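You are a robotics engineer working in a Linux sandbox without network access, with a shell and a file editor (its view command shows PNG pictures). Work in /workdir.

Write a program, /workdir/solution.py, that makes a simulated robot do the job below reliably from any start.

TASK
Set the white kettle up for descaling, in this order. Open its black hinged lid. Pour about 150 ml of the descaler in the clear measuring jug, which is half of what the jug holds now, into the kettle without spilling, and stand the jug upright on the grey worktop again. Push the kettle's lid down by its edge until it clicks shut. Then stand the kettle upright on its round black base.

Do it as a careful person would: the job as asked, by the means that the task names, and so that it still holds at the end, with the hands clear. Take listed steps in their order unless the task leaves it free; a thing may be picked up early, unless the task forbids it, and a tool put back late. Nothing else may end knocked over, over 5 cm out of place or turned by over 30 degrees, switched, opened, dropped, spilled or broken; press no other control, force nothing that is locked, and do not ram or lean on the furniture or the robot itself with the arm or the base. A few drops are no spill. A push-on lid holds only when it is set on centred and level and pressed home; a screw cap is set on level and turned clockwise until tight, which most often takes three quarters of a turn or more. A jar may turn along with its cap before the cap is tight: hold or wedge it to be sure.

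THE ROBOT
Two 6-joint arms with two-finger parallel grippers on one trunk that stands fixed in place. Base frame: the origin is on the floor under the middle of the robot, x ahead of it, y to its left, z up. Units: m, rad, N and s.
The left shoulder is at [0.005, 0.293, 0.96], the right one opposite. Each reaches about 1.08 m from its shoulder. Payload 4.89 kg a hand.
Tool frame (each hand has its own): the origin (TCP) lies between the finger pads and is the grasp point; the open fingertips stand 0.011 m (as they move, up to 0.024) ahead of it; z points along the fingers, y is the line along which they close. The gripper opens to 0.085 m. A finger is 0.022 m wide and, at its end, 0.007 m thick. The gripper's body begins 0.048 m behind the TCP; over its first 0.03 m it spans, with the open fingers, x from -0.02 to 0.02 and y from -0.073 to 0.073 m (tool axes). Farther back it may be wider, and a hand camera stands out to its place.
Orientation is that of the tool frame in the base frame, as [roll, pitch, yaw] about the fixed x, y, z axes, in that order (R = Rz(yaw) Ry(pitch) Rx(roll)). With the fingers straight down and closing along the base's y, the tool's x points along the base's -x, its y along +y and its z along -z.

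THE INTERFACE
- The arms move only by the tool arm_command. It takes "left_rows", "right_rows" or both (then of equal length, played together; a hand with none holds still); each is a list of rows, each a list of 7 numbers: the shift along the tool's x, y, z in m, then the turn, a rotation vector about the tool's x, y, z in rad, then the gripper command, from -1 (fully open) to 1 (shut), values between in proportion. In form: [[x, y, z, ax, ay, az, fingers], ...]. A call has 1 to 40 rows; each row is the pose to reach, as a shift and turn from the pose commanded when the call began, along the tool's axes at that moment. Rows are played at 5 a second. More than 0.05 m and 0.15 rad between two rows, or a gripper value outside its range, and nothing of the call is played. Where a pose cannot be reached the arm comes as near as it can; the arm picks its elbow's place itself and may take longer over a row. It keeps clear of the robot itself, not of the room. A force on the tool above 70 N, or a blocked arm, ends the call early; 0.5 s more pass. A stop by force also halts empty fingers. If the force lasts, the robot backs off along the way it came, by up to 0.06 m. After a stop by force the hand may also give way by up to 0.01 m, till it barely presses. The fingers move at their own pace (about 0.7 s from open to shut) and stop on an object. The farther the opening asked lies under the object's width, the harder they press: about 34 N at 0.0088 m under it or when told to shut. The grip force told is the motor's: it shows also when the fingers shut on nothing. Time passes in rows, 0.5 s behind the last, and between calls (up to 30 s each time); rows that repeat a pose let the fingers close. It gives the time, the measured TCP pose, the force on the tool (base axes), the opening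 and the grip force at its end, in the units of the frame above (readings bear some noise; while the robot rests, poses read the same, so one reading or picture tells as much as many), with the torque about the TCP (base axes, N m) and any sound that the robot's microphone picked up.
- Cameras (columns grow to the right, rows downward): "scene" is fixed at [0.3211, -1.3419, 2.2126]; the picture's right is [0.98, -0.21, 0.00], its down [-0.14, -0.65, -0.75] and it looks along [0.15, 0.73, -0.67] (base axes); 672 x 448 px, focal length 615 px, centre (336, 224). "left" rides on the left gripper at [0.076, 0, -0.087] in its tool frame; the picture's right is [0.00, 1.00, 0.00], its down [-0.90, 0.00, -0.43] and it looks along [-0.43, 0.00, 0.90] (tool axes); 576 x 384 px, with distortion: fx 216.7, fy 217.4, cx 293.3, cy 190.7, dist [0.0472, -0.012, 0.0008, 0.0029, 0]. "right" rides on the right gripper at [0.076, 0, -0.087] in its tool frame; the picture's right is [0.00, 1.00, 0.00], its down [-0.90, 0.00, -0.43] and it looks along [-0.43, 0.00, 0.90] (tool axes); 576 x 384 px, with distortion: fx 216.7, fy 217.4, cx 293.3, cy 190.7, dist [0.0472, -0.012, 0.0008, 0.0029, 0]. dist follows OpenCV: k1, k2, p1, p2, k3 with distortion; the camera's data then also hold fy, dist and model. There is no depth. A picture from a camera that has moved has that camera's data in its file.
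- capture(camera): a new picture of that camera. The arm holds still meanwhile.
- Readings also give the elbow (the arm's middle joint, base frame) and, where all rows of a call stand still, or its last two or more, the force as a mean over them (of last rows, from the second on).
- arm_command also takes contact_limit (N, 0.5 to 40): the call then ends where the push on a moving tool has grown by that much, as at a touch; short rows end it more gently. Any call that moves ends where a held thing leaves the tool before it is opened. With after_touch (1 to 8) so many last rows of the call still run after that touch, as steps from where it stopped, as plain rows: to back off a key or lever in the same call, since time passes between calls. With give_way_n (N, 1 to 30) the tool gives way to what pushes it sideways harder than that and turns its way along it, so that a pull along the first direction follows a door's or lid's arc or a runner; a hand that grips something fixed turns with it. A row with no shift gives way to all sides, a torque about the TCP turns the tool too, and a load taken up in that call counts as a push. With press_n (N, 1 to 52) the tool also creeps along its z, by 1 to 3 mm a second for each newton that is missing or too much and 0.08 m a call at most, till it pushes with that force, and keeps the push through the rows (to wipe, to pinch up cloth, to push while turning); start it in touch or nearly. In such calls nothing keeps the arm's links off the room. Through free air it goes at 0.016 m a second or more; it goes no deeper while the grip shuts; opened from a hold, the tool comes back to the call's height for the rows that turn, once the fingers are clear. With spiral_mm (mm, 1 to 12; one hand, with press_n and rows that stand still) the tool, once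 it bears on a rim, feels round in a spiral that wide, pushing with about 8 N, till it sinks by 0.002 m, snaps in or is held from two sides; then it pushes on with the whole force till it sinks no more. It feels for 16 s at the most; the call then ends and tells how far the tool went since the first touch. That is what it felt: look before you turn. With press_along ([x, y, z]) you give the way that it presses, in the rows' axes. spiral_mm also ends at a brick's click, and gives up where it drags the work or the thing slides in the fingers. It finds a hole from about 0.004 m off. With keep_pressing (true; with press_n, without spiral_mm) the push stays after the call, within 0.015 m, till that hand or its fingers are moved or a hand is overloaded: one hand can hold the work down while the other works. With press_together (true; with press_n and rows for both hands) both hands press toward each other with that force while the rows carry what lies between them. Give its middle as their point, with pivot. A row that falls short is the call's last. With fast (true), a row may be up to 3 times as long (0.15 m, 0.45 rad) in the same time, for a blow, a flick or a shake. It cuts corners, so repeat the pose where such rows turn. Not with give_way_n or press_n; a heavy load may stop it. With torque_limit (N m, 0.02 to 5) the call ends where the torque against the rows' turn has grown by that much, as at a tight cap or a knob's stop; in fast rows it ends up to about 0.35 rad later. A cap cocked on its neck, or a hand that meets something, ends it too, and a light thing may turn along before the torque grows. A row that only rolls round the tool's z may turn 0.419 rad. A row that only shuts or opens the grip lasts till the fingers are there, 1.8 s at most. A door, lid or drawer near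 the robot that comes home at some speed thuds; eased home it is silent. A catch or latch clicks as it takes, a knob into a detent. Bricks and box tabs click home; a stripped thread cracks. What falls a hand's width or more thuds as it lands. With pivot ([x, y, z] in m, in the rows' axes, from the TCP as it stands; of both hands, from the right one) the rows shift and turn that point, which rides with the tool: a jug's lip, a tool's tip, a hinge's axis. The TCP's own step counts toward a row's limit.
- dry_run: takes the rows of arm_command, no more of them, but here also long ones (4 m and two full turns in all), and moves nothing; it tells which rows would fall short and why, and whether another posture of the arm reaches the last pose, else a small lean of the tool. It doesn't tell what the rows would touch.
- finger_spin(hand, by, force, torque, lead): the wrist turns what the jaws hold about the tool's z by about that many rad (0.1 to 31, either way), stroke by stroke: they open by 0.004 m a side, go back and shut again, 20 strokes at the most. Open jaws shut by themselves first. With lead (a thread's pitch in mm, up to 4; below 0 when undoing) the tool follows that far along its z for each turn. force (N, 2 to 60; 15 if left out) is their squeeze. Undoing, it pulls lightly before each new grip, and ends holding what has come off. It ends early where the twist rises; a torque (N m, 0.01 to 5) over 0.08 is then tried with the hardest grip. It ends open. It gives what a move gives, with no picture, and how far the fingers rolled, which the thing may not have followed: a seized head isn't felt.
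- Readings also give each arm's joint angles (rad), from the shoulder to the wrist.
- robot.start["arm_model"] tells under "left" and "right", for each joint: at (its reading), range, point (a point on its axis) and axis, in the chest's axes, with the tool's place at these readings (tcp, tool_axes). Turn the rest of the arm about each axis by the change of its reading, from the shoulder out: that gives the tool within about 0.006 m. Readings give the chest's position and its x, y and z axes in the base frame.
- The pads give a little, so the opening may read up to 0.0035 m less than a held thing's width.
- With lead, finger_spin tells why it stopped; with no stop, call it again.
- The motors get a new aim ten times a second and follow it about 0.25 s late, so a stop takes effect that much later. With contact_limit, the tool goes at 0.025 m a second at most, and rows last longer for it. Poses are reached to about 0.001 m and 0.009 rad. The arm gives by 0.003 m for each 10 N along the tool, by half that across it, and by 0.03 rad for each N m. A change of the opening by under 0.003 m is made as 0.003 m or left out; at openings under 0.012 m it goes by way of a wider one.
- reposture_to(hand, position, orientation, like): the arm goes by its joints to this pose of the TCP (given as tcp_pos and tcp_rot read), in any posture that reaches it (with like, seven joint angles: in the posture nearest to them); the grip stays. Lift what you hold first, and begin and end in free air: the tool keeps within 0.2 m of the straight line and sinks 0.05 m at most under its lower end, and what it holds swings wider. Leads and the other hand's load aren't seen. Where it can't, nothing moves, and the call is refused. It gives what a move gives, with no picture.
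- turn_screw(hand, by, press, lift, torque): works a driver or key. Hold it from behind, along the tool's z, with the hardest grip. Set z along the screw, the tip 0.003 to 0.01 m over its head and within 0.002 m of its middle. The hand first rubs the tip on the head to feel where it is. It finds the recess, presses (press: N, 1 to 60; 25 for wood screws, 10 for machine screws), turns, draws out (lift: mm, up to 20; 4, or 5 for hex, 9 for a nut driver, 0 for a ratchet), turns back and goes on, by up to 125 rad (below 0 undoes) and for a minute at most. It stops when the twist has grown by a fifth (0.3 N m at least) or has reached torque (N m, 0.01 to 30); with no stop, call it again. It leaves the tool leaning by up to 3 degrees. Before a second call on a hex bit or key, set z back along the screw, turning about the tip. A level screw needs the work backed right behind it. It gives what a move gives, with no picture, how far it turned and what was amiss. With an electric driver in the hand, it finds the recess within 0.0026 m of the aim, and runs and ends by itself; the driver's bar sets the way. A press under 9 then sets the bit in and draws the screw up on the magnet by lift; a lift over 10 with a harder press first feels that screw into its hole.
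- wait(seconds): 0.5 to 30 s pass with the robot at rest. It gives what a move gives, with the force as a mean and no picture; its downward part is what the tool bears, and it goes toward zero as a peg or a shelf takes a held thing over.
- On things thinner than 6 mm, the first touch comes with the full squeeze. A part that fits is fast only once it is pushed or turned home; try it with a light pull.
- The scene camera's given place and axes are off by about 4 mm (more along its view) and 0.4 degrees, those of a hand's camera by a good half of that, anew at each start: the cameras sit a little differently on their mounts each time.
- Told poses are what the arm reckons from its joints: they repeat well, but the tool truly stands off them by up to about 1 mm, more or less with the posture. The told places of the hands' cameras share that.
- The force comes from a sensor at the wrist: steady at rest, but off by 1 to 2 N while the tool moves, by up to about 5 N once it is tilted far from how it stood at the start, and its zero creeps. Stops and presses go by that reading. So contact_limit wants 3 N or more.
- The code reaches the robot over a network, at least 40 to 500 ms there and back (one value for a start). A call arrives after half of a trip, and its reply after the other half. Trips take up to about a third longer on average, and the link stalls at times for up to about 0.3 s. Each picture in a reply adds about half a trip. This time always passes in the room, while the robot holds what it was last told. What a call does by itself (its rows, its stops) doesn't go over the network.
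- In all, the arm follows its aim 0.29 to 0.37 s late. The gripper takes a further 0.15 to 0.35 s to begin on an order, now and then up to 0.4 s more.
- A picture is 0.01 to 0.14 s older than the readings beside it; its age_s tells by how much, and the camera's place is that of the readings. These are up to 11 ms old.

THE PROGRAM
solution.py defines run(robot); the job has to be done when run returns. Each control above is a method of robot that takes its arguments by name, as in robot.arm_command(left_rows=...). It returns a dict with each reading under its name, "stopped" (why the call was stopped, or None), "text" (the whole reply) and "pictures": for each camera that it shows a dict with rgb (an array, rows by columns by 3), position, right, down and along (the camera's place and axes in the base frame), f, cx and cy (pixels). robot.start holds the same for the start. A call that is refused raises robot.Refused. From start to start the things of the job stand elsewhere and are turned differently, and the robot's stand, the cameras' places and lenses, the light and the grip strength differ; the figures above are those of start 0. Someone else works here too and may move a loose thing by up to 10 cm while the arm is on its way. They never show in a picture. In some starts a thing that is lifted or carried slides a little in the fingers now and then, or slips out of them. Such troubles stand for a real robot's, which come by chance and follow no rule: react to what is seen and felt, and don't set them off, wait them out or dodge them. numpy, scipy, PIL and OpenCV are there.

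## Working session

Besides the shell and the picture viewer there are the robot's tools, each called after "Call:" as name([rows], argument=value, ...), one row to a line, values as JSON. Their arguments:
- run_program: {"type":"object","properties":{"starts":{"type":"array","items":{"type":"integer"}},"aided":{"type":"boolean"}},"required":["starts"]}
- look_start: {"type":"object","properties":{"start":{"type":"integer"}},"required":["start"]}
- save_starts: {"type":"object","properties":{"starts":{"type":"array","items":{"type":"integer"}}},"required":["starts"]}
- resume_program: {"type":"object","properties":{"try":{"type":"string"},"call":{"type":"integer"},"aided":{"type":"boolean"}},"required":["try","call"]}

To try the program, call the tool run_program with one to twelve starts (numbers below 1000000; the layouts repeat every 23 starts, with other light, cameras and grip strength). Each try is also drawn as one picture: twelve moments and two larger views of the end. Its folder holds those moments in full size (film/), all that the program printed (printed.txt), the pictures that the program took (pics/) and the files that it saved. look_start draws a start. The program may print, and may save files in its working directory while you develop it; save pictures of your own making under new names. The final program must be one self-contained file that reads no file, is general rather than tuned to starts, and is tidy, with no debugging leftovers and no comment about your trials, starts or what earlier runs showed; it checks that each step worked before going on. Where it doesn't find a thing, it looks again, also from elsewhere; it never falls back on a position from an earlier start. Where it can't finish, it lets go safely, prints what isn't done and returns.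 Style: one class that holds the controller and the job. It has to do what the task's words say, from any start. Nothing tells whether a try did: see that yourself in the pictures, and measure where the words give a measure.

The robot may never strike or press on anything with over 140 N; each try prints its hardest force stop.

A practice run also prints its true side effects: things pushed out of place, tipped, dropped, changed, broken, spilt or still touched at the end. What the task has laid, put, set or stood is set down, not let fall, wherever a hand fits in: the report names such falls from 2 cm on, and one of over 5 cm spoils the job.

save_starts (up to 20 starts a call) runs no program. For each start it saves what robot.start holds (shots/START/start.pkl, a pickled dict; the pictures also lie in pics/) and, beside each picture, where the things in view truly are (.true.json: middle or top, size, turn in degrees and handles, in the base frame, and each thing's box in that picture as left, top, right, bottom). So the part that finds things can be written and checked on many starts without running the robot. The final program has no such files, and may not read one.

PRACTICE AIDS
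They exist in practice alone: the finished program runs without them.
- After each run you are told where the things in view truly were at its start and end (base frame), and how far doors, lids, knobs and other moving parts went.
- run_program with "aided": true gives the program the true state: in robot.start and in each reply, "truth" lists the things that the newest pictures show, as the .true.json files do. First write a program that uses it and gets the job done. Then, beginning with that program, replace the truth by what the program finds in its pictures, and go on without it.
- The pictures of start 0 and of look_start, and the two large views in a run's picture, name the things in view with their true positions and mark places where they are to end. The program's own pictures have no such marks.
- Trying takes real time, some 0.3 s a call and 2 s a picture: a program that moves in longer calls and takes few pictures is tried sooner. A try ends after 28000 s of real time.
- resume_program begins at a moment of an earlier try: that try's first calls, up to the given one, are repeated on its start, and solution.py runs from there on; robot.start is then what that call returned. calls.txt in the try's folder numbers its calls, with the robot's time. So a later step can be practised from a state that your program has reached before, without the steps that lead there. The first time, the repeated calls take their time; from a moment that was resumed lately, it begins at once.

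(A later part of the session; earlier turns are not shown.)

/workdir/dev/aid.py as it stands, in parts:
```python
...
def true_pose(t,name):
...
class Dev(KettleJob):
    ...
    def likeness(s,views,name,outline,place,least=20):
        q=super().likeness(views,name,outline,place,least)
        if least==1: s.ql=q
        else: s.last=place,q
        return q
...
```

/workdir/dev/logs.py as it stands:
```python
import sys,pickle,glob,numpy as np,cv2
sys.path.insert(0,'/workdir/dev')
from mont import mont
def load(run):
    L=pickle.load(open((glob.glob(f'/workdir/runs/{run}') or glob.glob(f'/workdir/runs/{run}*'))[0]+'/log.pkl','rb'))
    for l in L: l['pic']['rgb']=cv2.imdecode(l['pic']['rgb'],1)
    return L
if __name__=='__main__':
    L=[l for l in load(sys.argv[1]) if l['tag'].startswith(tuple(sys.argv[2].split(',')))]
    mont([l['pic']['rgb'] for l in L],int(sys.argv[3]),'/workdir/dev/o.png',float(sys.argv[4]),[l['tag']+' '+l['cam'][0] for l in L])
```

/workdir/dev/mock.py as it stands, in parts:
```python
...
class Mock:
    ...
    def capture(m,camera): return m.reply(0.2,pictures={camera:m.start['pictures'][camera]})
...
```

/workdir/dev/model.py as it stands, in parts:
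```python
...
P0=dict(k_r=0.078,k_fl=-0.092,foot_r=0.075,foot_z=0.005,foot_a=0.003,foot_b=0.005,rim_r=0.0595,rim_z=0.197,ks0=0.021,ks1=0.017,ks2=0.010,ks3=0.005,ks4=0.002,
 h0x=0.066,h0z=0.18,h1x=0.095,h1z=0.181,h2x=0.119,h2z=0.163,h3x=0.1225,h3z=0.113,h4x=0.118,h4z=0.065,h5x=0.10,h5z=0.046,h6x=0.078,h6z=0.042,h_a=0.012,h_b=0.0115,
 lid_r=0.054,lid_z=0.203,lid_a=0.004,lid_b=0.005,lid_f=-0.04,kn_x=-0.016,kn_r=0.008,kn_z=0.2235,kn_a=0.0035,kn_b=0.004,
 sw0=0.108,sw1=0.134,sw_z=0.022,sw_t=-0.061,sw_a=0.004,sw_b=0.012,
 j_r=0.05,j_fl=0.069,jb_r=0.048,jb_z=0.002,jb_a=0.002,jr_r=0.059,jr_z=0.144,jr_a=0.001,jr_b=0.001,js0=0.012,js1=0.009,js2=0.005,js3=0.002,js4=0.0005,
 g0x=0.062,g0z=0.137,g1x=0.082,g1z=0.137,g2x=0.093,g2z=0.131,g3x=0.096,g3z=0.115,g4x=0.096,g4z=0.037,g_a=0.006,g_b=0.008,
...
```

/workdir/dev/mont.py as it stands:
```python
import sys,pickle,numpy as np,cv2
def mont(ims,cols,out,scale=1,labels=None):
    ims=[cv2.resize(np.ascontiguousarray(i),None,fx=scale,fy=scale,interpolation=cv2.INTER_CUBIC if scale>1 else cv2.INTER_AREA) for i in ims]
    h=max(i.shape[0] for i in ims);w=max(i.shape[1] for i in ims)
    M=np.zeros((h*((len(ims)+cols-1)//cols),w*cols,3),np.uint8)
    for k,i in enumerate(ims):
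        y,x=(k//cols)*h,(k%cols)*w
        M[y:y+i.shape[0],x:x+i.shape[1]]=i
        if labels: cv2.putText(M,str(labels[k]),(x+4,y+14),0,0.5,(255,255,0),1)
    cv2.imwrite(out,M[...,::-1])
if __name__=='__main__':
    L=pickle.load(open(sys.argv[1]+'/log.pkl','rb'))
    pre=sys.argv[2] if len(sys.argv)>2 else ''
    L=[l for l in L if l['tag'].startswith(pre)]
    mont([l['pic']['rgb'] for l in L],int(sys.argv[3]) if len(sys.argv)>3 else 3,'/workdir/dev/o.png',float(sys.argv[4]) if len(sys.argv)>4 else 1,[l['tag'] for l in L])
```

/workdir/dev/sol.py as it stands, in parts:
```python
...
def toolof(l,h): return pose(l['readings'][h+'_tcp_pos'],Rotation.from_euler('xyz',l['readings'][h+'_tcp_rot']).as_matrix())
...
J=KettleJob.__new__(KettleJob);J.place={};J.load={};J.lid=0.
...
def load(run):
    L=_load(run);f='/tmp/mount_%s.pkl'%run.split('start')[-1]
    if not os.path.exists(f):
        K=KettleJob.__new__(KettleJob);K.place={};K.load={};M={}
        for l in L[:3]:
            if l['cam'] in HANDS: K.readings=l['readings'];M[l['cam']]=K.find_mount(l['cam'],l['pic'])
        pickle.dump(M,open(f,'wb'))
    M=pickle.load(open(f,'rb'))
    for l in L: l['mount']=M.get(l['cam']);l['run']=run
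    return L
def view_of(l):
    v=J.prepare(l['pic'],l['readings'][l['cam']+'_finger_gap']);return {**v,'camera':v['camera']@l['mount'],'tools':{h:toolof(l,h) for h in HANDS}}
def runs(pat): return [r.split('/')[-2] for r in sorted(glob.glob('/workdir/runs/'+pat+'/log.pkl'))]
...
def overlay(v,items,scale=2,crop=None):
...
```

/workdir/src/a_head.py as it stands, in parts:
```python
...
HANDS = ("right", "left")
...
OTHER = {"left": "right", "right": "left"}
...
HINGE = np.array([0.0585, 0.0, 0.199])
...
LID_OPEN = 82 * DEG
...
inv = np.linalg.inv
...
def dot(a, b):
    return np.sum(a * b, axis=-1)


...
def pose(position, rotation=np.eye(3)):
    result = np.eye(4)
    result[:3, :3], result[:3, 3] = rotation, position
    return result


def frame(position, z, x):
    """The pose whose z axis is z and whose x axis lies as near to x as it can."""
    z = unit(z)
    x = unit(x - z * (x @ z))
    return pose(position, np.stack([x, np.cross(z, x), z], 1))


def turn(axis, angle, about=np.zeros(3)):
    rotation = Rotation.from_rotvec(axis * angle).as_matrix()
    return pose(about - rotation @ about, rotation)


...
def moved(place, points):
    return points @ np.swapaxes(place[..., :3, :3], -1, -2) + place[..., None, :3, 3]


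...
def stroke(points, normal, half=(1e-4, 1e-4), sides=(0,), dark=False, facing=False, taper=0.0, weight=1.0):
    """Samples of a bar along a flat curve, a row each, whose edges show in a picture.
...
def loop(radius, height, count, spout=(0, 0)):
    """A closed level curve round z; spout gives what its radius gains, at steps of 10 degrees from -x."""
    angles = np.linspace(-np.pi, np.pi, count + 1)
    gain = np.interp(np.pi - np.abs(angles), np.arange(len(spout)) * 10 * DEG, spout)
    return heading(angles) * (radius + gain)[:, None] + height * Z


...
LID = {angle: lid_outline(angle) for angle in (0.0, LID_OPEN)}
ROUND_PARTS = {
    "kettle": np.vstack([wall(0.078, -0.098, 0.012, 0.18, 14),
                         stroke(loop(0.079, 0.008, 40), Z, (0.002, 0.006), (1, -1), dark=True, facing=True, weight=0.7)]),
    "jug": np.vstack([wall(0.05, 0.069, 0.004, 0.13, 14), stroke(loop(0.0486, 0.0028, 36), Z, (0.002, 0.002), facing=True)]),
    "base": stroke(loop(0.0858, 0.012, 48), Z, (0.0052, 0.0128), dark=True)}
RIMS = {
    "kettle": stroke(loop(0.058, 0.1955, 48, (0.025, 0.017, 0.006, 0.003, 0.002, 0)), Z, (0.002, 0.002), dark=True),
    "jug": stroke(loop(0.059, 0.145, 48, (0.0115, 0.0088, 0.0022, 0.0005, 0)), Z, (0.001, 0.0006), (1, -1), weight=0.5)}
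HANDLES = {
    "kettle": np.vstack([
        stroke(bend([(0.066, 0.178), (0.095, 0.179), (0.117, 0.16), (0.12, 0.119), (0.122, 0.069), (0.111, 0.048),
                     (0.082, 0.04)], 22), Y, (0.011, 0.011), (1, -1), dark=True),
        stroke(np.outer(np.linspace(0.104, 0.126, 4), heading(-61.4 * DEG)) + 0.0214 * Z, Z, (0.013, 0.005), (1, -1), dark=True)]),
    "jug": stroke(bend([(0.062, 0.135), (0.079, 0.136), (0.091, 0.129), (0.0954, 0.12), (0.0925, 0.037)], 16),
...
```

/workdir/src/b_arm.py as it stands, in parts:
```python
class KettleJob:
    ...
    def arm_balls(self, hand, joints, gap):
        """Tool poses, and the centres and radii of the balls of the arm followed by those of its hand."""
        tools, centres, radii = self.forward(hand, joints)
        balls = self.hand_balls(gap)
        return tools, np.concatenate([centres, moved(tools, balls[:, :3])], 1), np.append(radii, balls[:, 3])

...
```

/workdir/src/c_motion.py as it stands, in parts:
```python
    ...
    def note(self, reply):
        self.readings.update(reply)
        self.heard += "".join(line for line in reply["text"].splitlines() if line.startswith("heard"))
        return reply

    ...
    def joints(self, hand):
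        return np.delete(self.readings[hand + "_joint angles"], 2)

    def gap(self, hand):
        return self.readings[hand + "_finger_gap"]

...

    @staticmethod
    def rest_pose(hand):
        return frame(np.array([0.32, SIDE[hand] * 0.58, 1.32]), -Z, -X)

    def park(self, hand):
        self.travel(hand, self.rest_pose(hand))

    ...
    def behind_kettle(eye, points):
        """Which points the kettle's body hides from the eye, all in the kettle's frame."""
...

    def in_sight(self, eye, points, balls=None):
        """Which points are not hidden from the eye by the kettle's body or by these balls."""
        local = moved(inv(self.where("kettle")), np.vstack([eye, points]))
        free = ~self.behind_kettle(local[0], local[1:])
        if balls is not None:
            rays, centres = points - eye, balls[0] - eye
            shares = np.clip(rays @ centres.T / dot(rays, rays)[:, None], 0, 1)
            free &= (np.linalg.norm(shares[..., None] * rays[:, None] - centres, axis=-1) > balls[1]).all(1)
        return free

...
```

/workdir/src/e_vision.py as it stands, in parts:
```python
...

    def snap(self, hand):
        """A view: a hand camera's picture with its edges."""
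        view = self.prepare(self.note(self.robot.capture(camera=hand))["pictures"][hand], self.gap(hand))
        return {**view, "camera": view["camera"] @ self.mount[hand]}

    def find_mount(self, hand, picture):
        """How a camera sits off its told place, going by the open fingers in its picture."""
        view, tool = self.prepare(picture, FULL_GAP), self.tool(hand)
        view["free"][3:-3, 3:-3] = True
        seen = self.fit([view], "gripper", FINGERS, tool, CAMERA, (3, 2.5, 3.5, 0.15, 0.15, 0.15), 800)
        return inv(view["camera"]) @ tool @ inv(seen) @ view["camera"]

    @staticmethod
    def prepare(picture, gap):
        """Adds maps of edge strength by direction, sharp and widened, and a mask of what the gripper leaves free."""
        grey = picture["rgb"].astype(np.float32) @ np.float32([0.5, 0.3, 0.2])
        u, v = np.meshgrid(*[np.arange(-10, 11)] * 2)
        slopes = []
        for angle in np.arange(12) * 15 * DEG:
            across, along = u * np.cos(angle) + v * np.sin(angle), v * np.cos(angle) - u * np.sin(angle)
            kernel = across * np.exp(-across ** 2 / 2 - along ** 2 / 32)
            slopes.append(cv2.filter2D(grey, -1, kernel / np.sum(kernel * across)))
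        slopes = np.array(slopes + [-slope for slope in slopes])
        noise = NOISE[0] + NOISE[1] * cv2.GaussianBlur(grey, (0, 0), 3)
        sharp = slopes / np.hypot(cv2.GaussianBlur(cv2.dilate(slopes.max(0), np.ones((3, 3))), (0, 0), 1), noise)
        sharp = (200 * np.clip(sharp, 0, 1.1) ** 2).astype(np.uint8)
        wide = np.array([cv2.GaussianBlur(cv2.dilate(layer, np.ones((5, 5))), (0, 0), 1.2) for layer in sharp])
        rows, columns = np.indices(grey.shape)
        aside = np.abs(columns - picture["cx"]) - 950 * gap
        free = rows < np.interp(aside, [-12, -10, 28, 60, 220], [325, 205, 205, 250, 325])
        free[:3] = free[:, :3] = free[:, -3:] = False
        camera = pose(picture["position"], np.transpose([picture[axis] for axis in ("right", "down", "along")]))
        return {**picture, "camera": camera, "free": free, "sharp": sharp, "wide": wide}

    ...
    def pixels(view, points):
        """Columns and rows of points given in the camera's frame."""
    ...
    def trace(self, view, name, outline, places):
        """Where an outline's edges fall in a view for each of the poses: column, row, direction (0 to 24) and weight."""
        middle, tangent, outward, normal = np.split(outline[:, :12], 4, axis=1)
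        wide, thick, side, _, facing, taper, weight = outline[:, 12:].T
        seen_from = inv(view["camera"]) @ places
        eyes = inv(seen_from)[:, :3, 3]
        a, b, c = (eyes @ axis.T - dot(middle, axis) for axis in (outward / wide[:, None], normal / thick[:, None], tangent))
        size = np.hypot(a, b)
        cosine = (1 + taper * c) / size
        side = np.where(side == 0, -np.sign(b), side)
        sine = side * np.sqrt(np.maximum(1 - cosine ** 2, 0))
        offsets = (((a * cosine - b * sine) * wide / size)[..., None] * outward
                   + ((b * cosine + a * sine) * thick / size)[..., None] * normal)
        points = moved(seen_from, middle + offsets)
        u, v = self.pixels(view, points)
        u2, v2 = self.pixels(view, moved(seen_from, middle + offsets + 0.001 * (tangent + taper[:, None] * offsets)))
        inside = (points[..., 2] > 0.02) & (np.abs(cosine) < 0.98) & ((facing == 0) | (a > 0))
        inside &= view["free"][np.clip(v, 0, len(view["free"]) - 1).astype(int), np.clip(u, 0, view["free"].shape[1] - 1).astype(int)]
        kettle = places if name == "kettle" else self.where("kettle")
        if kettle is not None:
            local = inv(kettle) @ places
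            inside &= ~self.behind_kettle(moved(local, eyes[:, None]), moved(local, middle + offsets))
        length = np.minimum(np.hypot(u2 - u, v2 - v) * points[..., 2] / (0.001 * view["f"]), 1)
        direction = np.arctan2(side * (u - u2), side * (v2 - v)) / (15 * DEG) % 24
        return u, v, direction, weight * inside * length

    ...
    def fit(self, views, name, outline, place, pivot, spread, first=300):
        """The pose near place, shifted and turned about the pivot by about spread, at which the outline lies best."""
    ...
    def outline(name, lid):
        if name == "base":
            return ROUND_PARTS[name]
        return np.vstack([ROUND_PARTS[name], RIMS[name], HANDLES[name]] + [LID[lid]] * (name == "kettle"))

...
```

```bash
cd /workdir && cat > dev/show.py <<'E'
import sys;sys.path.insert(0,'/workdir/dev')
from sol import *
L=load(sys.argv[1]);ims=[]
idx=[int(i) for i in sys.argv[2].split(',')];names=sys.argv[3].split(',') if len(sys.argv)>3 and sys.argv[3] else []
for i in idx:
    l=L[i];v=view_of(l);J.place={};J.load={};items=[]
    for n in names:
        with contextlib.suppress(KeyError): items.append((n,J.outline(n,LID_OPEN*(l['truth']['kettle lid']['now']>40)),true_pose(l['truth'],n)))
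    ims.append(overlay(v,items,2) if names else v['rgb'])
mont(ims,int(sys.argv[4]) if len(sys.argv)>4 else 3,'/workdir/dev/o.png',float(sys.argv[5]) if len(sys.argv)>5 else (0.55 if names else 1.1),['%d %s'%(i,L[i]['tag']) for i in idx])
E
python3 dev/show.py 020_start2 8,13,18,24,36,37,38,39,41; grep 'jug\*' runs/020_start2/events.txt | cut -c1-190 | head -24
```

```text
 100 conf pour/check_hold/snap [12] jug* q0.68 sh50 moved [-4 0 0][0.1 2. 0.7] err [-1 1 -1][0.1 0.2 -0.4] gap51.6/39
 108 conf pour/check_hold/snap [14] jug* q0.70 sh48 moved [1 0 1][0.4 -0.2 0.3] err [-1 1 -1][0.4 0.2 1.1] gap51.6/38
 116 conf pour/check_hold/snap [16] jug* q0.66 sh48 moved [-1 -1 2][-0.7 0.3 -0.3] err [-1 0 1][-0.7 0. 0.1] gap51.6/38
 121 conf pour/check_hold/snap [18] jug* q0.56 sh53 moved [-4 -1 -3][0.8 1.8 1.2] err [0 -1 -4][0.8 -0.7 1.5] gap50.1/39
 126 conf gauge/check_hold/snap [19] jug* q0.57 sh48 moved [-2 2 5][0.1 1. -0.5] err [-2 2 1][1.2 0.4 0.7] gap50.1/40
 129 conf gauge/check_hold/snap [20] jug* q0.61 sh49 moved [1 0 0][-0.1 -0.3 -0.3] err [-1 2 1][0.4 0.1 0.4] gap50.1/40
 132 conf gauge/check_hold/snap [21] jug* q0.60 sh48 moved [0 0 -1][-0.1 -0.1 0.4] err [-1 1 1][0.5 0.5 1.2] gap50.1/40
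 135 conf gauge/check_hold/snap [22] jug* q0.59 sh53 moved [-1 0 -2][1.2 0.2 0.1] err [-3 2 -1][1.6 1.2 1. ] gap50.1/39
 150 conf gauge/check_hold/snap [24] jug* q0.57 sh47 moved [1 0 3][-1.2 -0.2 -1. ] err [-1 1 1][-0.1 0.2 0.2] gap50.1/39
 153 conf gauge/check_hold/snap [25] jug* q0.59 sh49 moved [0 -1 0][-0. -0.1 0.4] err [-1 1 0][-0.3 -0. 0.1] gap50.1/39
 156 conf gauge/check_hold/snap [26] jug* q0.58 sh48 moved [0 0 1][0.2 0.2 0.4] err [-1 2 1][0.5 0.2 0.8] gap50.1/39
 159 conf gauge/check_hold/snap [27] jug* q0.56 sh52 moved [0 0 -3][0.9 -0.1 0.5] err [-1 2 -1][1.5 0.5 1.7] gap50.1/39
 174 conf gauge/check_hold/snap [29] jug* q0.57 sh48 moved [0 0 3][-1. 0.1 -0.7] err [-2 1 2][0.7 0.7 1.2] gap50.1/38
 177 conf gauge/check_hold/snap [30] jug* q0.58 sh49 moved [0 -1 -1][0. -0.1 -0.3] err [-1 1 1][0.9 0.5 1.1] gap50.1/38
 180 conf gauge/check_hold/snap [31] jug* q0.58 sh48 moved [0 1 1][0.2 0.2 0.4] err [-2 2 1][0.7 0.3 1.1] gap50.1/38
 184 conf gauge/check_hold/snap [32] jug* q0.55 sh54 moved [0 -1 -3][0.6 -0.2 0. ] err [-1 1 -2][1.3 0.5 1.2] gap50.1/39
 191 conf pour/put_jug_back/snap [33] jug* q0.64 sh47 moved [0 0 2][-1.4 -0.2 0. ] err [-1 -1 1][-1.4 0.1 0.7] gap50.1/38
 196 conf pour/put_jug_back/snap [34] jug* q0.65 sh50 moved [0 1 -1][0.8 0. -0.5] err [-1 1 -1][0.8 0.5 0.7] gap50.1/38
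```

View /workdir/dev/o.png

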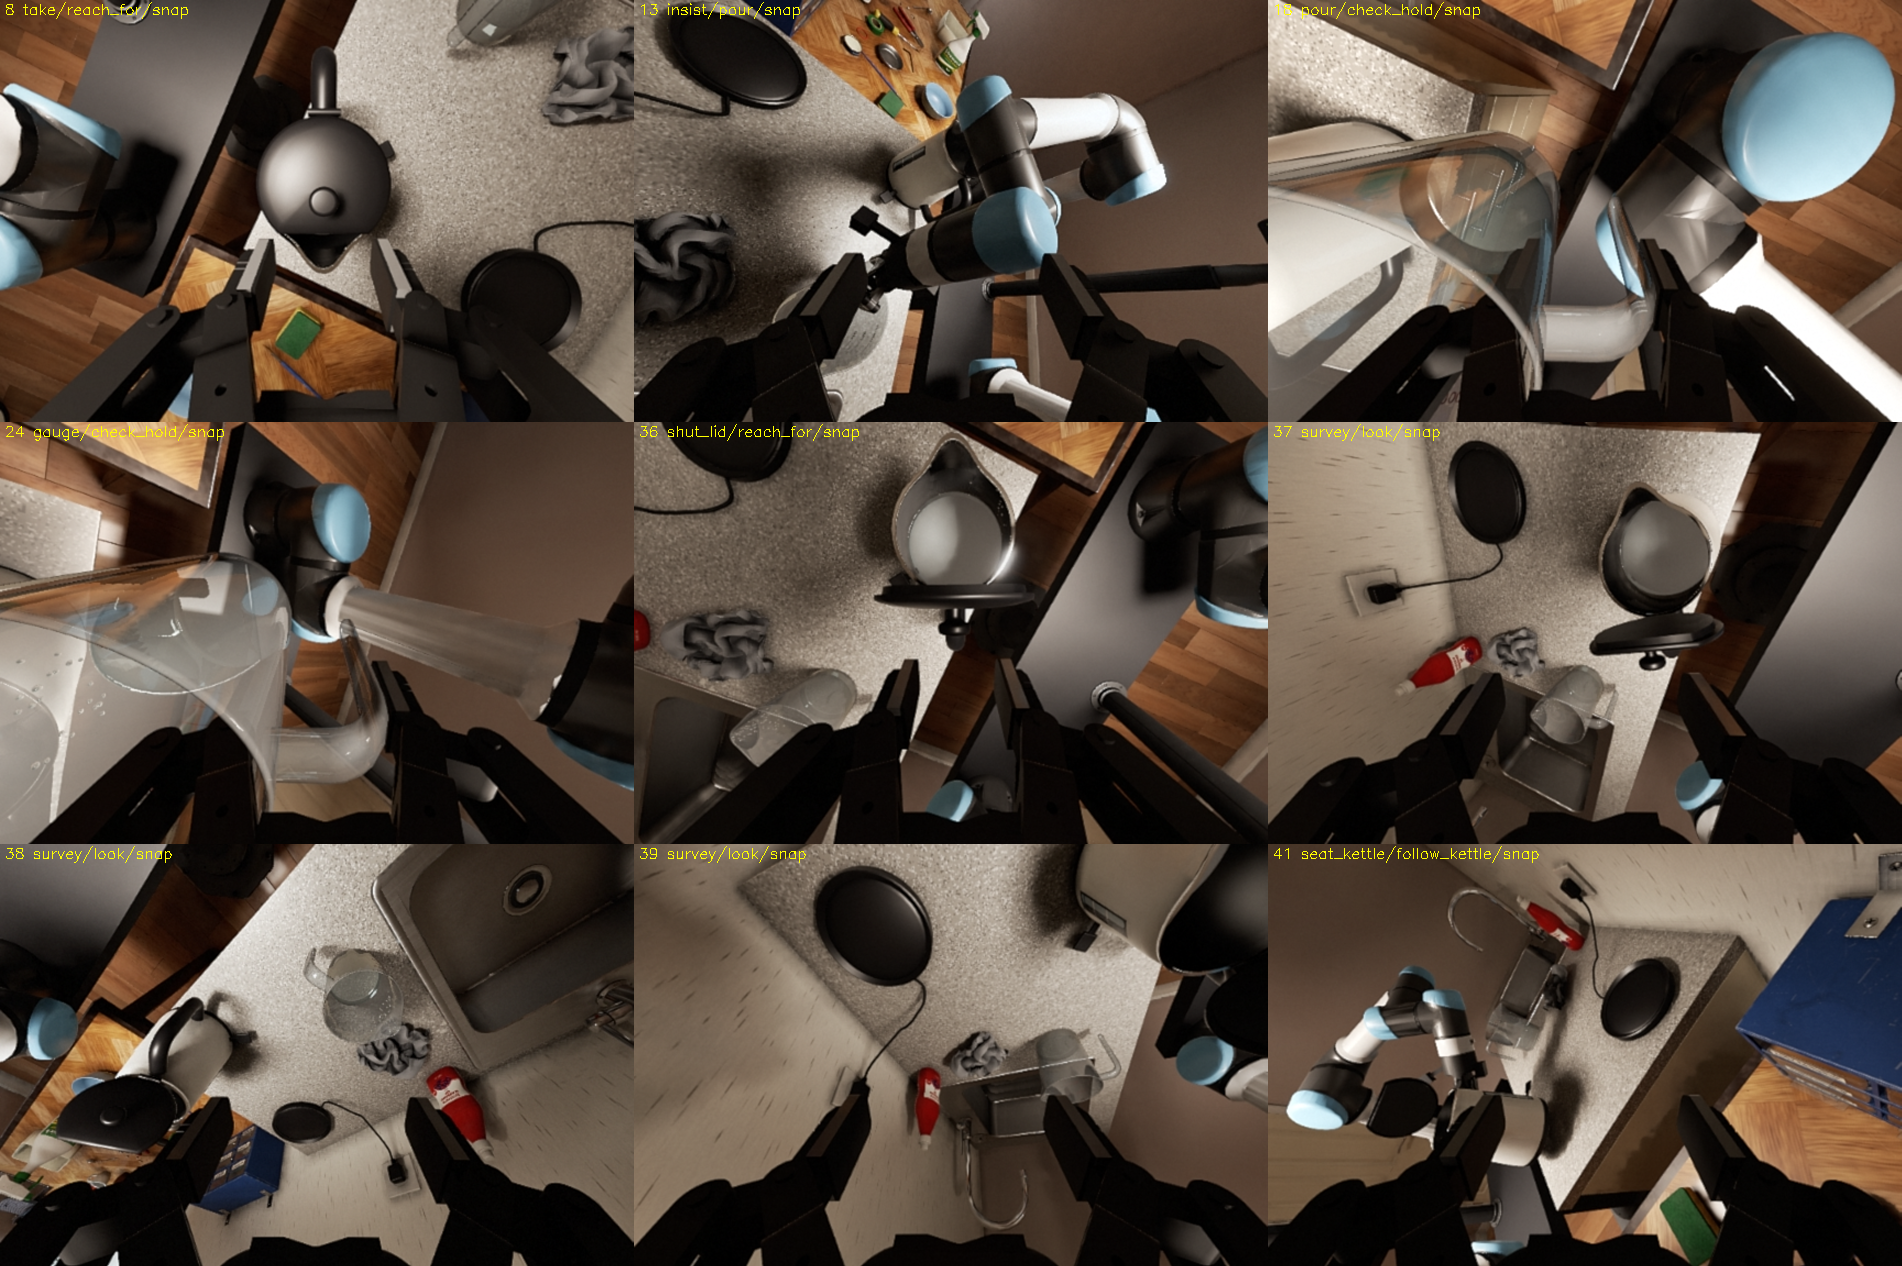

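```bash
cd /workdir && cat > /tmp/v1.py <<'E'
import sys;sys.path.insert(0,'/workdir/dev')
from sol import *
ims=[]
for r,idx in(('020_start2',(8,9,36,37,38)),('020_start1',(7,28,29))):
  L=load(r)
  for i in idx:
    l=L[i];v=view_of(l);J.place={};J.load={};ol=J.outline('kettle',LID_OPEN*(l['truth']['kettle lid']['now']>40));T=true_pose(l['truth'],'kettle')
    F=J.fit([v],'kettle',ol,T,0.1*Z,(1,1,1,.1,.1,1));print(r,i,J.likeness([v],'kettle',ol,T).round(2),J.likeness([v],'kettle',ol,F).round(2))
    v['rgb']=(255*(v['rgb']/255.)**0.6).astype(np.uint8)
    ims.append(overlay(v,[('kettle',ol,F)],2.4,(480,620)))
mont(ims,4,'/workdir/dev/o.png',1)
E
python3 /tmp/v1.py
```

```text
020_start2 8 0.26 0.28
020_start2 9 0.31 0.45
020_start2 36 0.16 0.19
020_start2 37 0.23 0.3
020_start2 38 0.36 0.46
020_start1 7 0.26 0.38
020_start1 28 0.16 0.33
020_start1 29 0.4 0.51
```

View /workdir/dev/o.png

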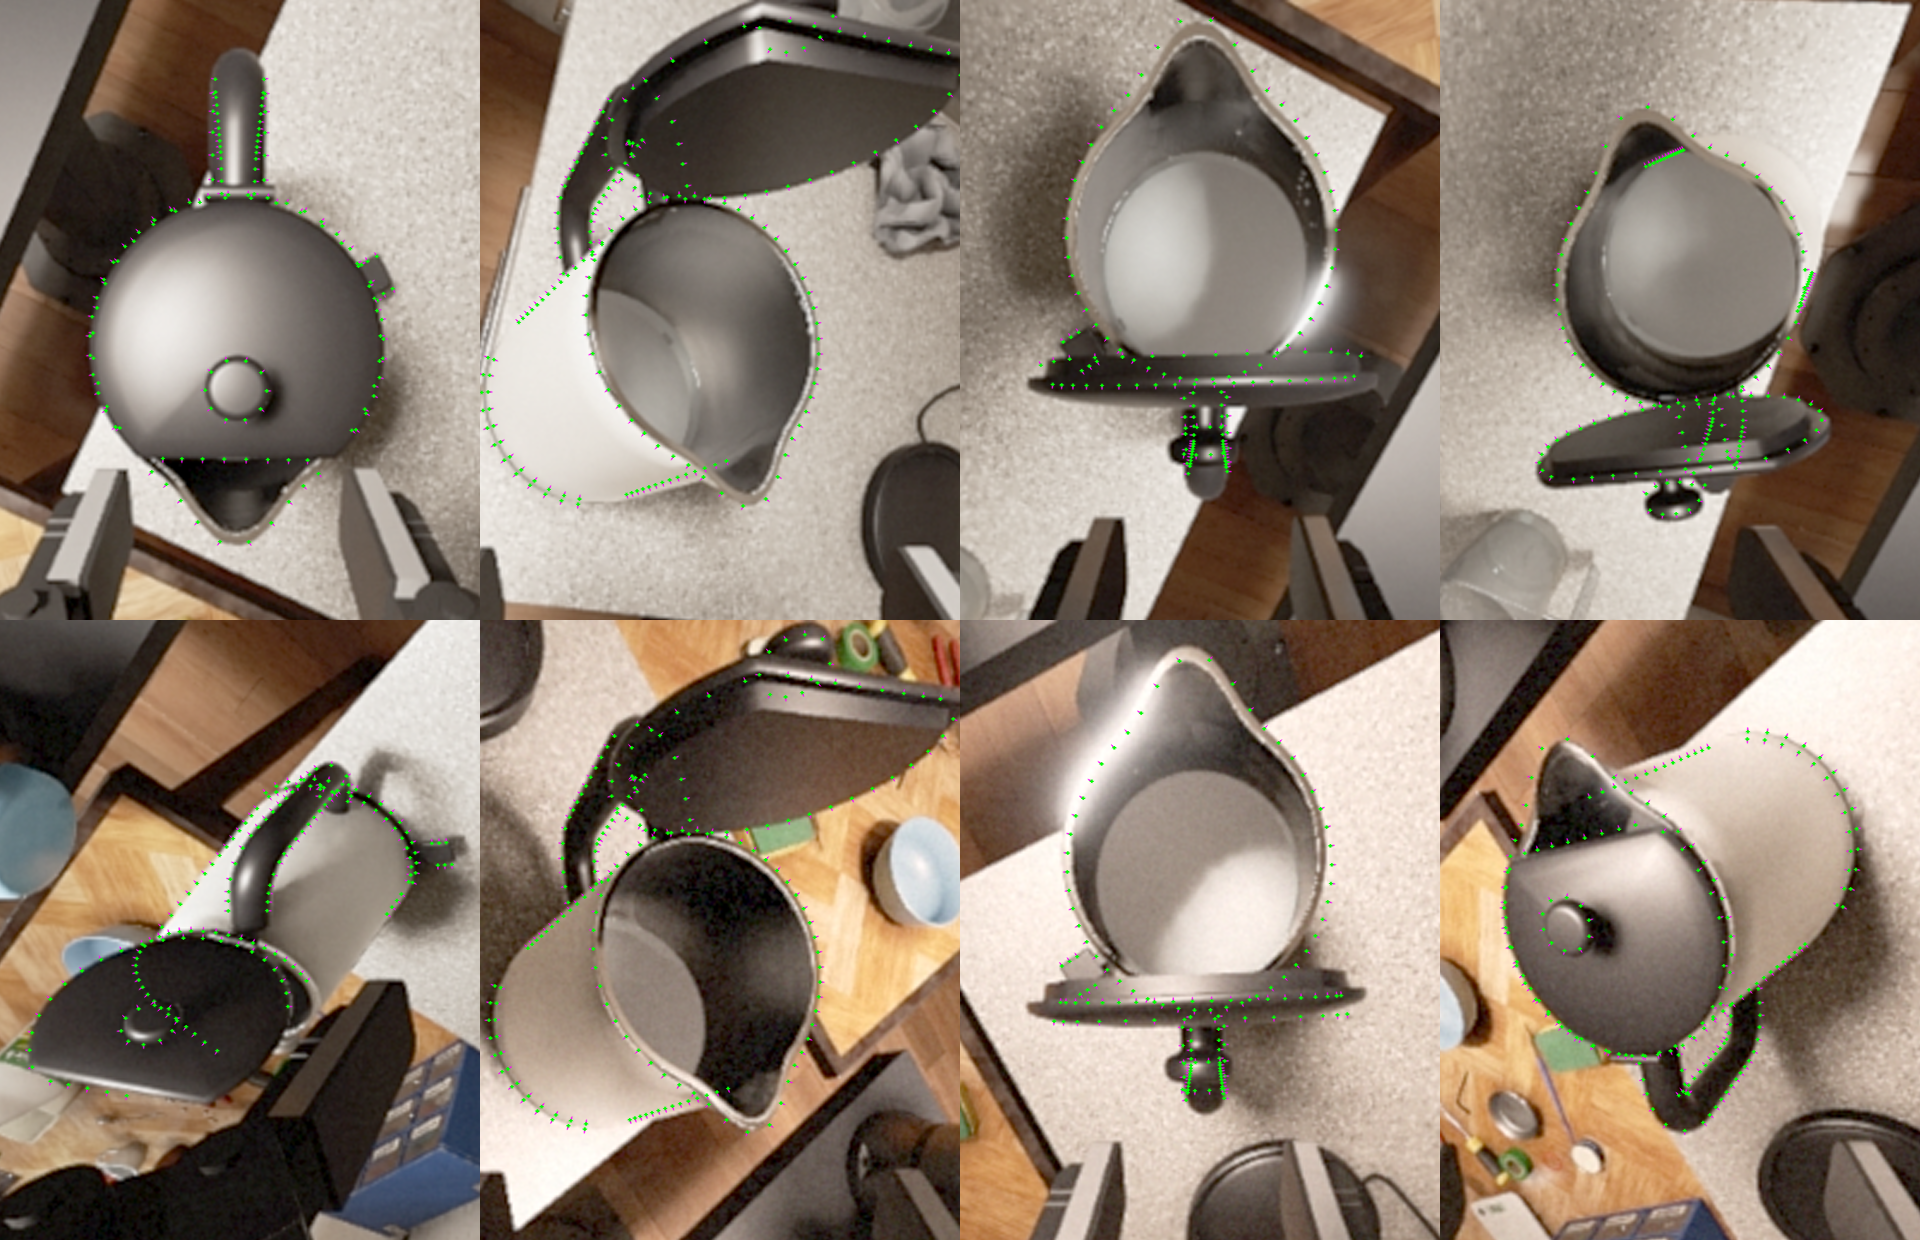

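```bash
cd /workdir && cat dev/calib.py dev/model.py dev/model.json; grep -v 'jug\*' runs/020_start5/events.txt | cut -c1-190 | sed -n '22,34p'
```

```text
import sys,json;sys.path.insert(0,'/workdir/dev')
from sol import *
name=sys.argv[1];rounds=int(sys.argv[2])
runs=sorted(glob.glob('/workdir/runs/01[89]_*'))+sorted(glob.glob('/workdir/runs/02*_*'))
rng=np.random.default_rng(1);P=dict(model.P);o=model.build(P,globals());D=[];C=[]
for r in runs:
    if not glob.glob(r+'/log.pkl'): continue
    for l in load(r.split('/')[-1])[3:]:
        if TN[name] not in l['fresh'] or 'kettle' not in l['truth']: continue
        T=true_pose(l['truth'],name);d=np.linalg.norm(T[:3,3]+0.1*Z-l['pic']['position'])
        held=any(n==name for n,_ in l['load'].values())
        if d<(0.36 if name!='base' else 0.5) and T[2,3]>0.9 and (name!='base' or np.linalg.norm(true_pose(l['truth'],'kettle')[:2,3]-T[:2,3])>0.15): C.append((l,T,held))
rng.shuffle(C);nh=0
for l,T,held in C:
    if held and nh>=(45 if name=='jug' else 15): continue
    v=view_of(l);lid=l['truth']['kettle lid']['now']>40;K=true_pose(l['truth'],'kettle');J.place={'kettle':K}
    ol=model.outline(o,name,lid)
    if J.match([v],name,ol,T[None],'sharp')[1][0]>0.3*ol[:,-1].sum(): D.append(dict(v=v,T=T,K=K,lid=lid,held=held,F=T));nh+=held
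    if len(D)>=110: break
print(len(D),nh)
keys={'kettle':[k for k in P if k[0] in'kfrhls'],'jug':[k for k in P if k[0] in'jg'],'base':[k for k in P if k[:2]=='b_']}[name]
keys=[k for k in keys if k not in('h0x','h6x','g0x','g4z','sw0','sw1','kn_x','kn_r','kn_a','jr_b')]
def total(P,parts,layer='sharp'):
    o=model.build(P,globals());t=0
    for d in D:
        J.place={'kettle':d['K']};use=[o[k] for k in parts if k!=('shut' if d['lid'] else 'open')]
        if use: t+=J.evidence([d['v']],name,np.vstack(use),d['F'][None],layer)[0]
    return t
for it in range(rounds):
    o=model.build(P,globals());E=[]
    for d in D:
        J.place={'kettle':d['K']};ol=model.outline(o,name,d['lid'])
        d['F']=J.fit([d['v']],name,ol,d['T'],np.array([0,0,0.1*(name!='base')]),((1.5,1.5,1.5) if it==rounds-1 else (.5,.5,.3))+((1.2,1.2,1.5) if d['held'] else (0.12,0.12,0.6*(name!='base'))))
        a,b=J.match([d['v']],name,ol,d['F'][None],'sharp');E.append(np.r_[vec(inv(d['T'])@d['F']),a/b])
    E=np.array(E);h=np.array([d['held'] for d in D])
    for m in (~h,h):
        if m.any(): print(it,'mean',E[m].mean(0).round(2),'sd',E[m].std(0).round(2),flush=True)
    if name!='base':
        m=E[~h].mean(0);B=pose(-m[:3]*[1,0,1]/1000)
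        for d in D: d['F']=d['F']@B
    for k in keys:
        step=(0.01 if k.endswith('fl') else 0.001)*(1 if it<2 else 0.5)
        o1=model.build({**P,k:P[k]+step},globals());o=model.build(P,globals());parts=[q for q in o if not np.allclose(o[q],o1[q],atol=1e-7)]
        xs=[x for x in P[k]+step*np.array([-2,-1,-.4,0,.4,1,2]) if x>2e-4 or not k.endswith(('_a','_b'))]
        P[k]=round(float(xs[int(np.argmax([total({**P,k:x},parts) for x in xs]))]),5)
print({k:P[k] for k in keys})
old=json.load(open('/workdir/dev/model.json')) if glob.glob('/workdir/dev/model.json') else {}
json.dump({**old,**{k:P[k] for k in keys}},open('/workdir/dev/model.json','w'))
import json,os
P0=dict(k_r=0.078,k_fl=-0.092,foot_r=0.075,foot_z=0.005,foot_a=0.003,foot_b=0.005,rim_r=0.0595,rim_z=0.197,ks0=0.021,ks1=0.017,ks2=0.010,ks3=0.005,ks4=0.002,
 h0x=0.066,h0z=0.18,h1x=0.095,h1z=0.181,h2x=0.119,h2z=0.163,h3x=0.1225,h3z=0.113,h4x=0.118,h4z=0.065,h5x=0.10,h5z=0.046,h6x=0.078,h6z=0.042,h_a=0.012,h_b=0.0115,
 lid_r=0.054,lid_z=0.203,lid_a=0.004,lid_b=0.005,lid_f=-0.04,kn_x=-0.016,kn_r=0.008,kn_z=0.2235,kn_a=0.0035,kn_b=0.004,
 sw0=0.108,sw1=0.134,sw_z=0.022,sw_t=-0.061,sw_a=0.004,sw_b=0.012,
 j_r=0.05,j_fl=0.069,jb_r=0.048,jb_z=0.002,jb_a=0.002,jr_r=0.059,jr_z=0.144,jr_a=0.001,jr_b=0.001,js0=0.012,js1=0.009,js2=0.005,js3=0.002,js4=0.0005,
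 g0x=0.062,g0z=0.137,g1x=0.082,g1z=0.137,g2x=0.093,g2z=0.131,g3x=0.096,g3z=0.115,g4x=0.096,g4z=0.037,g_a=0.006,g_b=0.008,
 b_r=0.084,b_z=0.012,b_a=0.006,b_b=0.011)
P=dict(P0)
if os.path.exists('/workdir/dev/model.json'): P.update(json.load(open('/workdir/dev/model.json')))
def build(p,S):
    stroke,loop,bend,wall,X,Y,Z,turn,moved,np=(S[k] for k in'stroke loop bend wall X Y Z turn moved np'.split())
    o={}
    lid=loop(p['lid_r'],p['lid_z'],36);lid[:,0]=np.maximum(lid[:,0],p['lid_f'])
    def lidp(T): return np.vstack([stroke(moved(T,lid),T[:3,2],(p['lid_a'],p['lid_b']),dark=True),stroke(moved(T,loop(p['kn_r'],p['kn_z'],10)+p['kn_x']*X),T[:3,2],(p['kn_a'],p['kn_b']),weight=0.5)])
    o['shut']=lidp(np.eye(4));o['open']=lidp(turn(Y,S['LID_OPEN'],S['HINGE']))
    o['body']=np.vstack([wall(p['k_r'],p['k_fl'],0.012,0.18,14),stroke(loop(p['foot_r'],p['foot_z'],40),Z,(p['foot_a'],p['foot_b']),(1,-1),dark=True,facing=True,weight=0.7)])
    o['rim']=stroke(loop(p['rim_r'],p['rim_z'],48,[p['ks%d'%i] for i in range(5)]+[0]),Z,(p['rim_a'],p['rim_a']),dark=True)
    o['handle']=stroke(bend([(p['h%dx'%i],p['h%dz'%i]) for i in range(7)],22),Y,(p['h_a'],p['h_b']),(1,-1),dark=True)
    T=turn(Z,p['sw_t']*1000*np.pi/180)
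    o['switch']=stroke(moved(T,bend([(p['sw0'],p['sw_z']),(p['sw1'],p['sw_z'])],3)),T[:3,1],(p['sw_a'],p['sw_b']),(1,-1),dark=True)
    o['jwall']=wall(p['j_r'],p['j_fl'],0.004,0.13,14)
    o['jbottom']=stroke(loop(p['jb_r'],p['jb_z'],36),Z,(p['jb_a'],p['jb_a']),facing=True)
    o['jrim']=stroke(loop(p['jr_r'],p['jr_z'],48,[p['js%d'%i] for i in range(5)]+[0]),Z,(p['jr_a'],p['jr_b']),(1,-1),weight=0.5)
    o['jhandle']=stroke(bend([(p['g%dx'%i],p['g%dz'%i]) for i in range(5)],16),Y,(p['g_a'],p['g_b']),(1,-1))
    o['base']=stroke(loop(p['b_r'],p['b_z'],48),Z,(p['b_a'],p['b_b']),dark=True)
    return o
def outline(o,name,lid=0):
    import numpy as np
    return np.vstack([o[k] for k in {'kettle':['body','rim','handle','switch','open' if lid else 'shut'],'jug':['jwall','jbottom','jrim','jhandle'],'base':['base']}[name]])
{"b_r": 0.0858, "b_z": 0.012, "b_a": 0.0052, "b_b": 0.0128, "k_r": 0.0777, "k_fl": -0.102, "foot_r": 0.0796, "foot_z": 0.0092, "foot_a": 0.0023, "foot_b": 0.0059, "rim_r": 0.0578, "rim_z": 0.1953, "ks0": 0.0254, "ks1": 0.0172, "ks2": 0.0061, "ks3": 0.003, "ks4": 0.0022, "h0z": 0.1775, "h1x": 0.0952, "h1z": 0.1788, "h2x": 0.1168, "h2z": 0.1599, "h3x": 0.1199, "h3z": 0.1193, "h4x": 0.1223, "h4z": 0.069, "h5x": 0.1106, "h5z": 0.0484, "h6z": 0.0399, "h_a": 0.011, "h_b": 0.0111, "lid_r": 0.052, "lid_z": 0.1983, "lid_a": 0.0063, "lid_b": 0.003, "lid_f": -0.0396, "kn_x": -0.016, "kn_r": 0.0075, "kn_z": 0.2206, "kn_a": 0.004, "kn_b": 0.0042, "sw_z": 0.0214, "sw_t": -0.0614, "sw_a": 0.0049, "sw_b": 0.0132, "j_r": 0.05, "j_fl": 0.069, "jb_r": 0.0486, "jb_z": 0.0028, "jb_a": 0.002, "jr_r": 0.059, "jr_z": 0.145, "jr_a": 0.001, "jr_b": 0.0004, "js0": 0.0115, "js1": 0.0088, "js2": 0.0022, "js3": 0.0005, "js4": -0.0003, "g0z": 0.1352, "g1x": 0.0792, "g1z": 0.1361, "g2x":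 0.091, "g2z": 0.1292, "g3x": 0.0954, "g3z": 0.1197, "g4x": 0.0922, "g_a": 0.006, "g_b": 0.0098, "rim_a": 0.002, "sw0": 0.104, "sw1": 0.126, "h6x": 0.082} 131 level tilt 34.1 162.0 4.6/3.3
 131 GAUGE expected 156 read 158
 159 conf inspect/look/snap [27] jug q0.55 sh95 moved [2 1 1][-0. -0.1 -0.6] err [2 0 1][-0. -0.1 1.3]
 163 conf shut_lid/reach_for/snap [28] kettle q0.45 sh123 lid1/0.69 moved [-5 -1 -1][-0. 0.1 1. ] err [-3 0 -1][-0. 0.1 -0.1]
 182 conf inspect/look/snap [29] kettle q0.44 sh145 lid0/0.04 moved [2 1 -1][0. 0. 0.2] err [-1 1 -1][0. 0. 0.]
 185 conf take/reach_for/snap [30] kettle q0.43 sh101 lid0/0.08 moved [2 2 0][-0.1 -0. -1. ] err [1 3 0][-0.1 -0. -1. ]
 200 conf seat_kettle/follow_kettle/snap [31, 32] kettle* q0.42 sh150 lid0/0.07 moved [-5 -6 11][-0.7 3.5 -1.5] err [0 -2 3][-0.1 -0.3 -0.2] gap35.7/43
 200 conf seat_kettle/follow_kettle/snap [31, 32] base q0.68 sh44 moved [-1 3 2][-0.1 -0. 2. ] err [0 1 2][-0.1 0. -70.1]
 204 conf seat_kettle/follow_kettle/snap [33, 34] kettle* q0.45 sh141 lid0/-1.00 moved [-5 -1 -1][-1.2 3.5 0.3] err [2 3 0][0.4 -0.6 -1. ] gap33.3/44
 204 conf seat_kettle/follow_kettle/snap [33, 34] base q0.62 sh44 moved [0 -1 1][-0. -0.1 -0.7] err [0 1 1][-0.1 -0. -70.8]
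 216 conf seat_kettle/follow_kettle/snap [35, 36] kettle* q0.38 sh166 lid0/0.12 moved [-2 -3 -2][-1.1 0.7 0.1] err [0 3 1][-0.2 0.1 -1.2] gap33.3/44
 216 conf seat_kettle/follow_kettle/snap [35, 36] base q0.39 sh34 moved [1 -1 -1][-0. -0. -0.9] err [-1 0 -1][-0. -0. -71.6]
 259 search survey/look/snap [37, 38, 39] kettle q0.50 sh274 lid0/-1.00 err [0 1 3][0. 0. -0.8]
```

```bash
cd /workdir && python3 - <<'E'
p='src/e_vision.py';s=open(p).read()
a=s.index('    def snap');b=s.index('    def find_mount')
s=s[:a]+'''    def snap(self, hand):
        """A view: a hand camera's picture with its edges, in which what lies behind the other arm is not free."""
        view = self.prepare(self.note(self.robot.capture(camera=hand))["pictures"][hand], self.gap(hand))
        return self.screen({**view, "camera": view["camera"] @ self.mount[hand]}, OTHER[hand])

    def screen(self, view, hand):
        """Shortens the view's free depths to the balls that cover an arm."""
        _, centres, radii = self.arm_balls(hand, self.joints(hand)[None], self.gap(hand))
        centres = moved(inv(view["camera"]), centres[0])
        for u, v, depth, radius in zip(*self.pixels(view, centres), centres[:, 2], radii):
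            if depth > 0.1:
                disc = cv2.circle(np.zeros(view["free"].shape, np.uint8), (int(u), int(v)), int(view["f"] * radius / depth), 1, -1)
                view["free"][disc > 0] = np.minimum(view["free"][disc > 0], depth)
        return view

'''+s[b:]
s=s.replace('view["free"][3:-3, 3:-3] = True','view["free"][3:-3, 3:-3] = 1')
s=s.replace('and a mask of what the gripper leaves free."""','and one of the depths to which the sight is free."""')
s=s.replace('''        free = rows < np.interp(aside, [-12, -10, 28, 60, 220], [325, 205, 205, 250, 325])
        free[:3] = free[:, :3] = free[:, -3:] = False''','''        free = 9.0 * (rows < np.interp(aside, [-12, -10, 28, 60, 220], [325, 205, 205, 250, 325]))
        free[:3] = free[:, :3] = free[:, -3:] = 0''')
s=s.replace('''        inside &= view["free"][np.clip(v, 0, len(view["free"]) - 1).astype(int), np.clip(u, 0, view["free"].shape[1] - 1).astype(int)]
''','''        inside &= points[..., 2] < map_coordinates(view["free"], [v, u], order=0)
''')
s=s.replace('''    @staticmethod
    def outline(name, lid):
        if name == "base":
            return ROUND_PARTS[name]
        return np.vstack([ROUND_PARTS[name], RIMS[name], HANDLES[name]] + [LID[lid]] * (name == "kettle"))
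''','''    def outline(self, name):
        if name == "kettle":
            return np.vstack([ROUND_PARTS[name], RIMS[name][(RIMS[name][:, 0] < -0.04) | (self.lid > 0)], HANDLES[name], LID[self.lid]])
        return ROUND_PARTS[name] if name == "base" else np.vstack([ROUND_PARTS[name], RIMS[name], HANDLES[name]])
''')
open(p,'w').write(s)
p='src/c_motion.py';s=open(p).read()
a=s.index('    @staticmethod\n    def behind_kettle');b=s.index('    def in_sight')
s=s[:a]+'''    def behind_kettle(self, eye, points):
        """Which points the kettle's body and lid hide from the eye, all in the kettle's frame."""
        rays = points - eye + 1e-9
        bottom, top = -eye[..., 2] / rays[..., 2], (0.194 - eye[..., 2]) / rays[..., 2]
        low, high = np.maximum(np.minimum(bottom, top), 0), np.minimum(np.maximum(bottom, top), 1)
        nearest = -dot(rays[..., :2], eye[..., :2]) / dot(rays[..., :2], rays[..., :2])
        hidden = False
        for share in low, np.clip(nearest, low, high):
            x, y, z = np.moveaxis(eye + rays * share[..., None], -1, 0)
            hidden = hidden | (np.hypot(x, y) < 0.073 - 0.098 * z)
        lid = turn(Y, self.lid, HINGE) @ pose(HINGE * Z)
        share = (lid[:3, 3] - eye) @ lid[:3, 2] / (rays @ lid[:3, 2])
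        x, y, _ = np.moveaxis((eye + rays * share[..., None] - lid[:3, 3]) @ lid[:3, :3], -1, 0)
        return (hidden & (low < high)) | ((np.hypot(x, y) < 0.053) & (x > -0.038) & (0 < share) & (share < 1))

'''+s[b:]
open(p,'w').write(s)

p='dev/model.py';s=open(p).read()
s=s.replace("""o['rim']=stroke(loop(p['rim_r'],p['rim_z'],48,[p['ks%d'%i] for i in range(5)]+[0]),Z,(p['rim_a'],p['rim_a']),dark=True)""",
"""sp=[p['ks%d'%i] for i in range(5)]+[0]
    o['rim']=np.vstack([stroke(loop(p['rim_i'],p['rim_y'],48,sp),Z,dark=True),stroke(loop(p['rim_r'],p['rim_z'],48,sp),Z,(p['rim_a'],p['rim_a']),weight=0.5)]);o['spout']=o['rim'][o['rim'][:,0]<-0.04]""")
s=s.replace("['body','rim','handle'","['body','rim' if lid else 'spout','handle'").replace("P=dict(P0)","P=dict(P0,rim_i=0.056,rim_y=0.1955,jf_r=0.0475,jf_z=0.004)")
open(p,'w').write(s)
p='dev/calib.py';s=open(p).read()
s=s.replace("J.place={'kettle':K}","J.place={'kettle':K};J.lid=LID_OPEN*lid").replace("J.place={'kettle':d['K']}","J.place={'kettle':d['K']};J.lid=LID_OPEN*d['lid']")
s=s.replace("k!=('shut' if d['lid'] else 'open')","k not in(('shut','spout') if d['lid'] else ('open','rim'))").replace("not np.allclose(o[q],o1[q],atol=1e-7)","o[q].shape!=o1[q].shape or not np.allclose(o[q],o1[q],atol=1e-7)")
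open(p,'w').write(s)
p='dev/sol.py';s=open(p).read()
s=s.replace("""return {**v,'camera':v['camera']@l['mount'],'tools':{h:toolof(l,h) for h in HANDS}}""","""J.readings=l['readings'];return J.screen({**v,'camera':v['camera']@l['mount']},OTHER[l['cam']])""")
s=s.replace("K.place={};K.load={};","K.place={};K.load={};K.lid=0.;")
open(p,'w').write(s)
E
cp dev/model.json /tmp/model_old.json; time python3 dev/calib.py kettle 4
```

```text
88 10
0 mean [ 0.11  0.1  -0.06  0.    0.02  0.    0.42] sd [0.62 0.59 0.21 0.07 0.11 0.43 0.08]
0 mean [ 1.    0.28  0.18  0.19 -0.66 -0.14  0.42] sd [0.48 1.08 0.24 0.52 0.21 1.02 0.03]
1 mean [-0.06  0.1  -0.08  0.   -0.02  0.01  0.44] sd [0.5  0.7  0.32 0.07 0.12 0.42 0.08]
1 mean [ 0.54 -0.06  0.14 -0.05 -0.48 -0.19  0.44] sd [0.52 1.33 0.34 0.77 0.33 0.78 0.04]
2 mean [-0.12  0.08 -0.02  0.01 -0.03  0.01  0.45] sd [0.53 0.64 0.31 0.06 0.1  0.38 0.08]
2 mean [ 0.36 -0.21  0.22 -0.22 -0.37 -0.15  0.44] sd [0.47 1.28 0.35 0.71 0.3  0.7  0.04]
3 mean [-0.41  0.13  0.07  0.01 -0.02  0.04  0.47] sd [1.08 1.13 1.31 0.07 0.08 0.43 0.07]
3 mean [-0.44 -0.74  0.75 -0.24 -0.18 -0.12  0.47] sd [0.63 1.56 0.91 0.99 0.25 0.66 0.04]
{'k_r': 0.0777, 'k_fl': -0.104, 'foot_r': 0.079, 'foot_z': 0.0116, 'foot_a': 0.0027, 'foot_b': 0.005, 'rim_r': 0.058, 'rim_z': 0.1955, 'ks0': 0.0244, 'ks1': 0.0164, 'ks2': 0.0055, 'ks3': 0.0026, 'ks4': 0.0016, 'h0z': 0.1775, 'h1x': 0.0959, 'h1z': 0.179, 'h2x': 0.1174, 'h2z': 0.1591, 'h3x': 0.1201, 'h3z': 0.1213, 'h4x': 0.1227, 'h4z': 0.0708, 'h5x': 0.1107, 'h5z': 0.0484, 'h6z': 0.0399, 'h_a': 0.011, 'h_b': 0.0111, 'lid_r': 0.0522, 'lid_z': 0.1977, 'lid_a': 0.0061, 'lid_b': 0.0038, 'lid_f': -0.039, 'kn_z': 0.2204, 'kn_b': 0.0044, 'sw_z': 0.021, 'sw_t': -0.0614, 'sw_a': 0.0038, 'sw_b': 0.0132, 'rim_i': 0.0556, 'rim_y': 0.1945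, 'rim_a': 0.0024}
real	2m13.978s
user	2m12.952s
sys	0m2.505s
```

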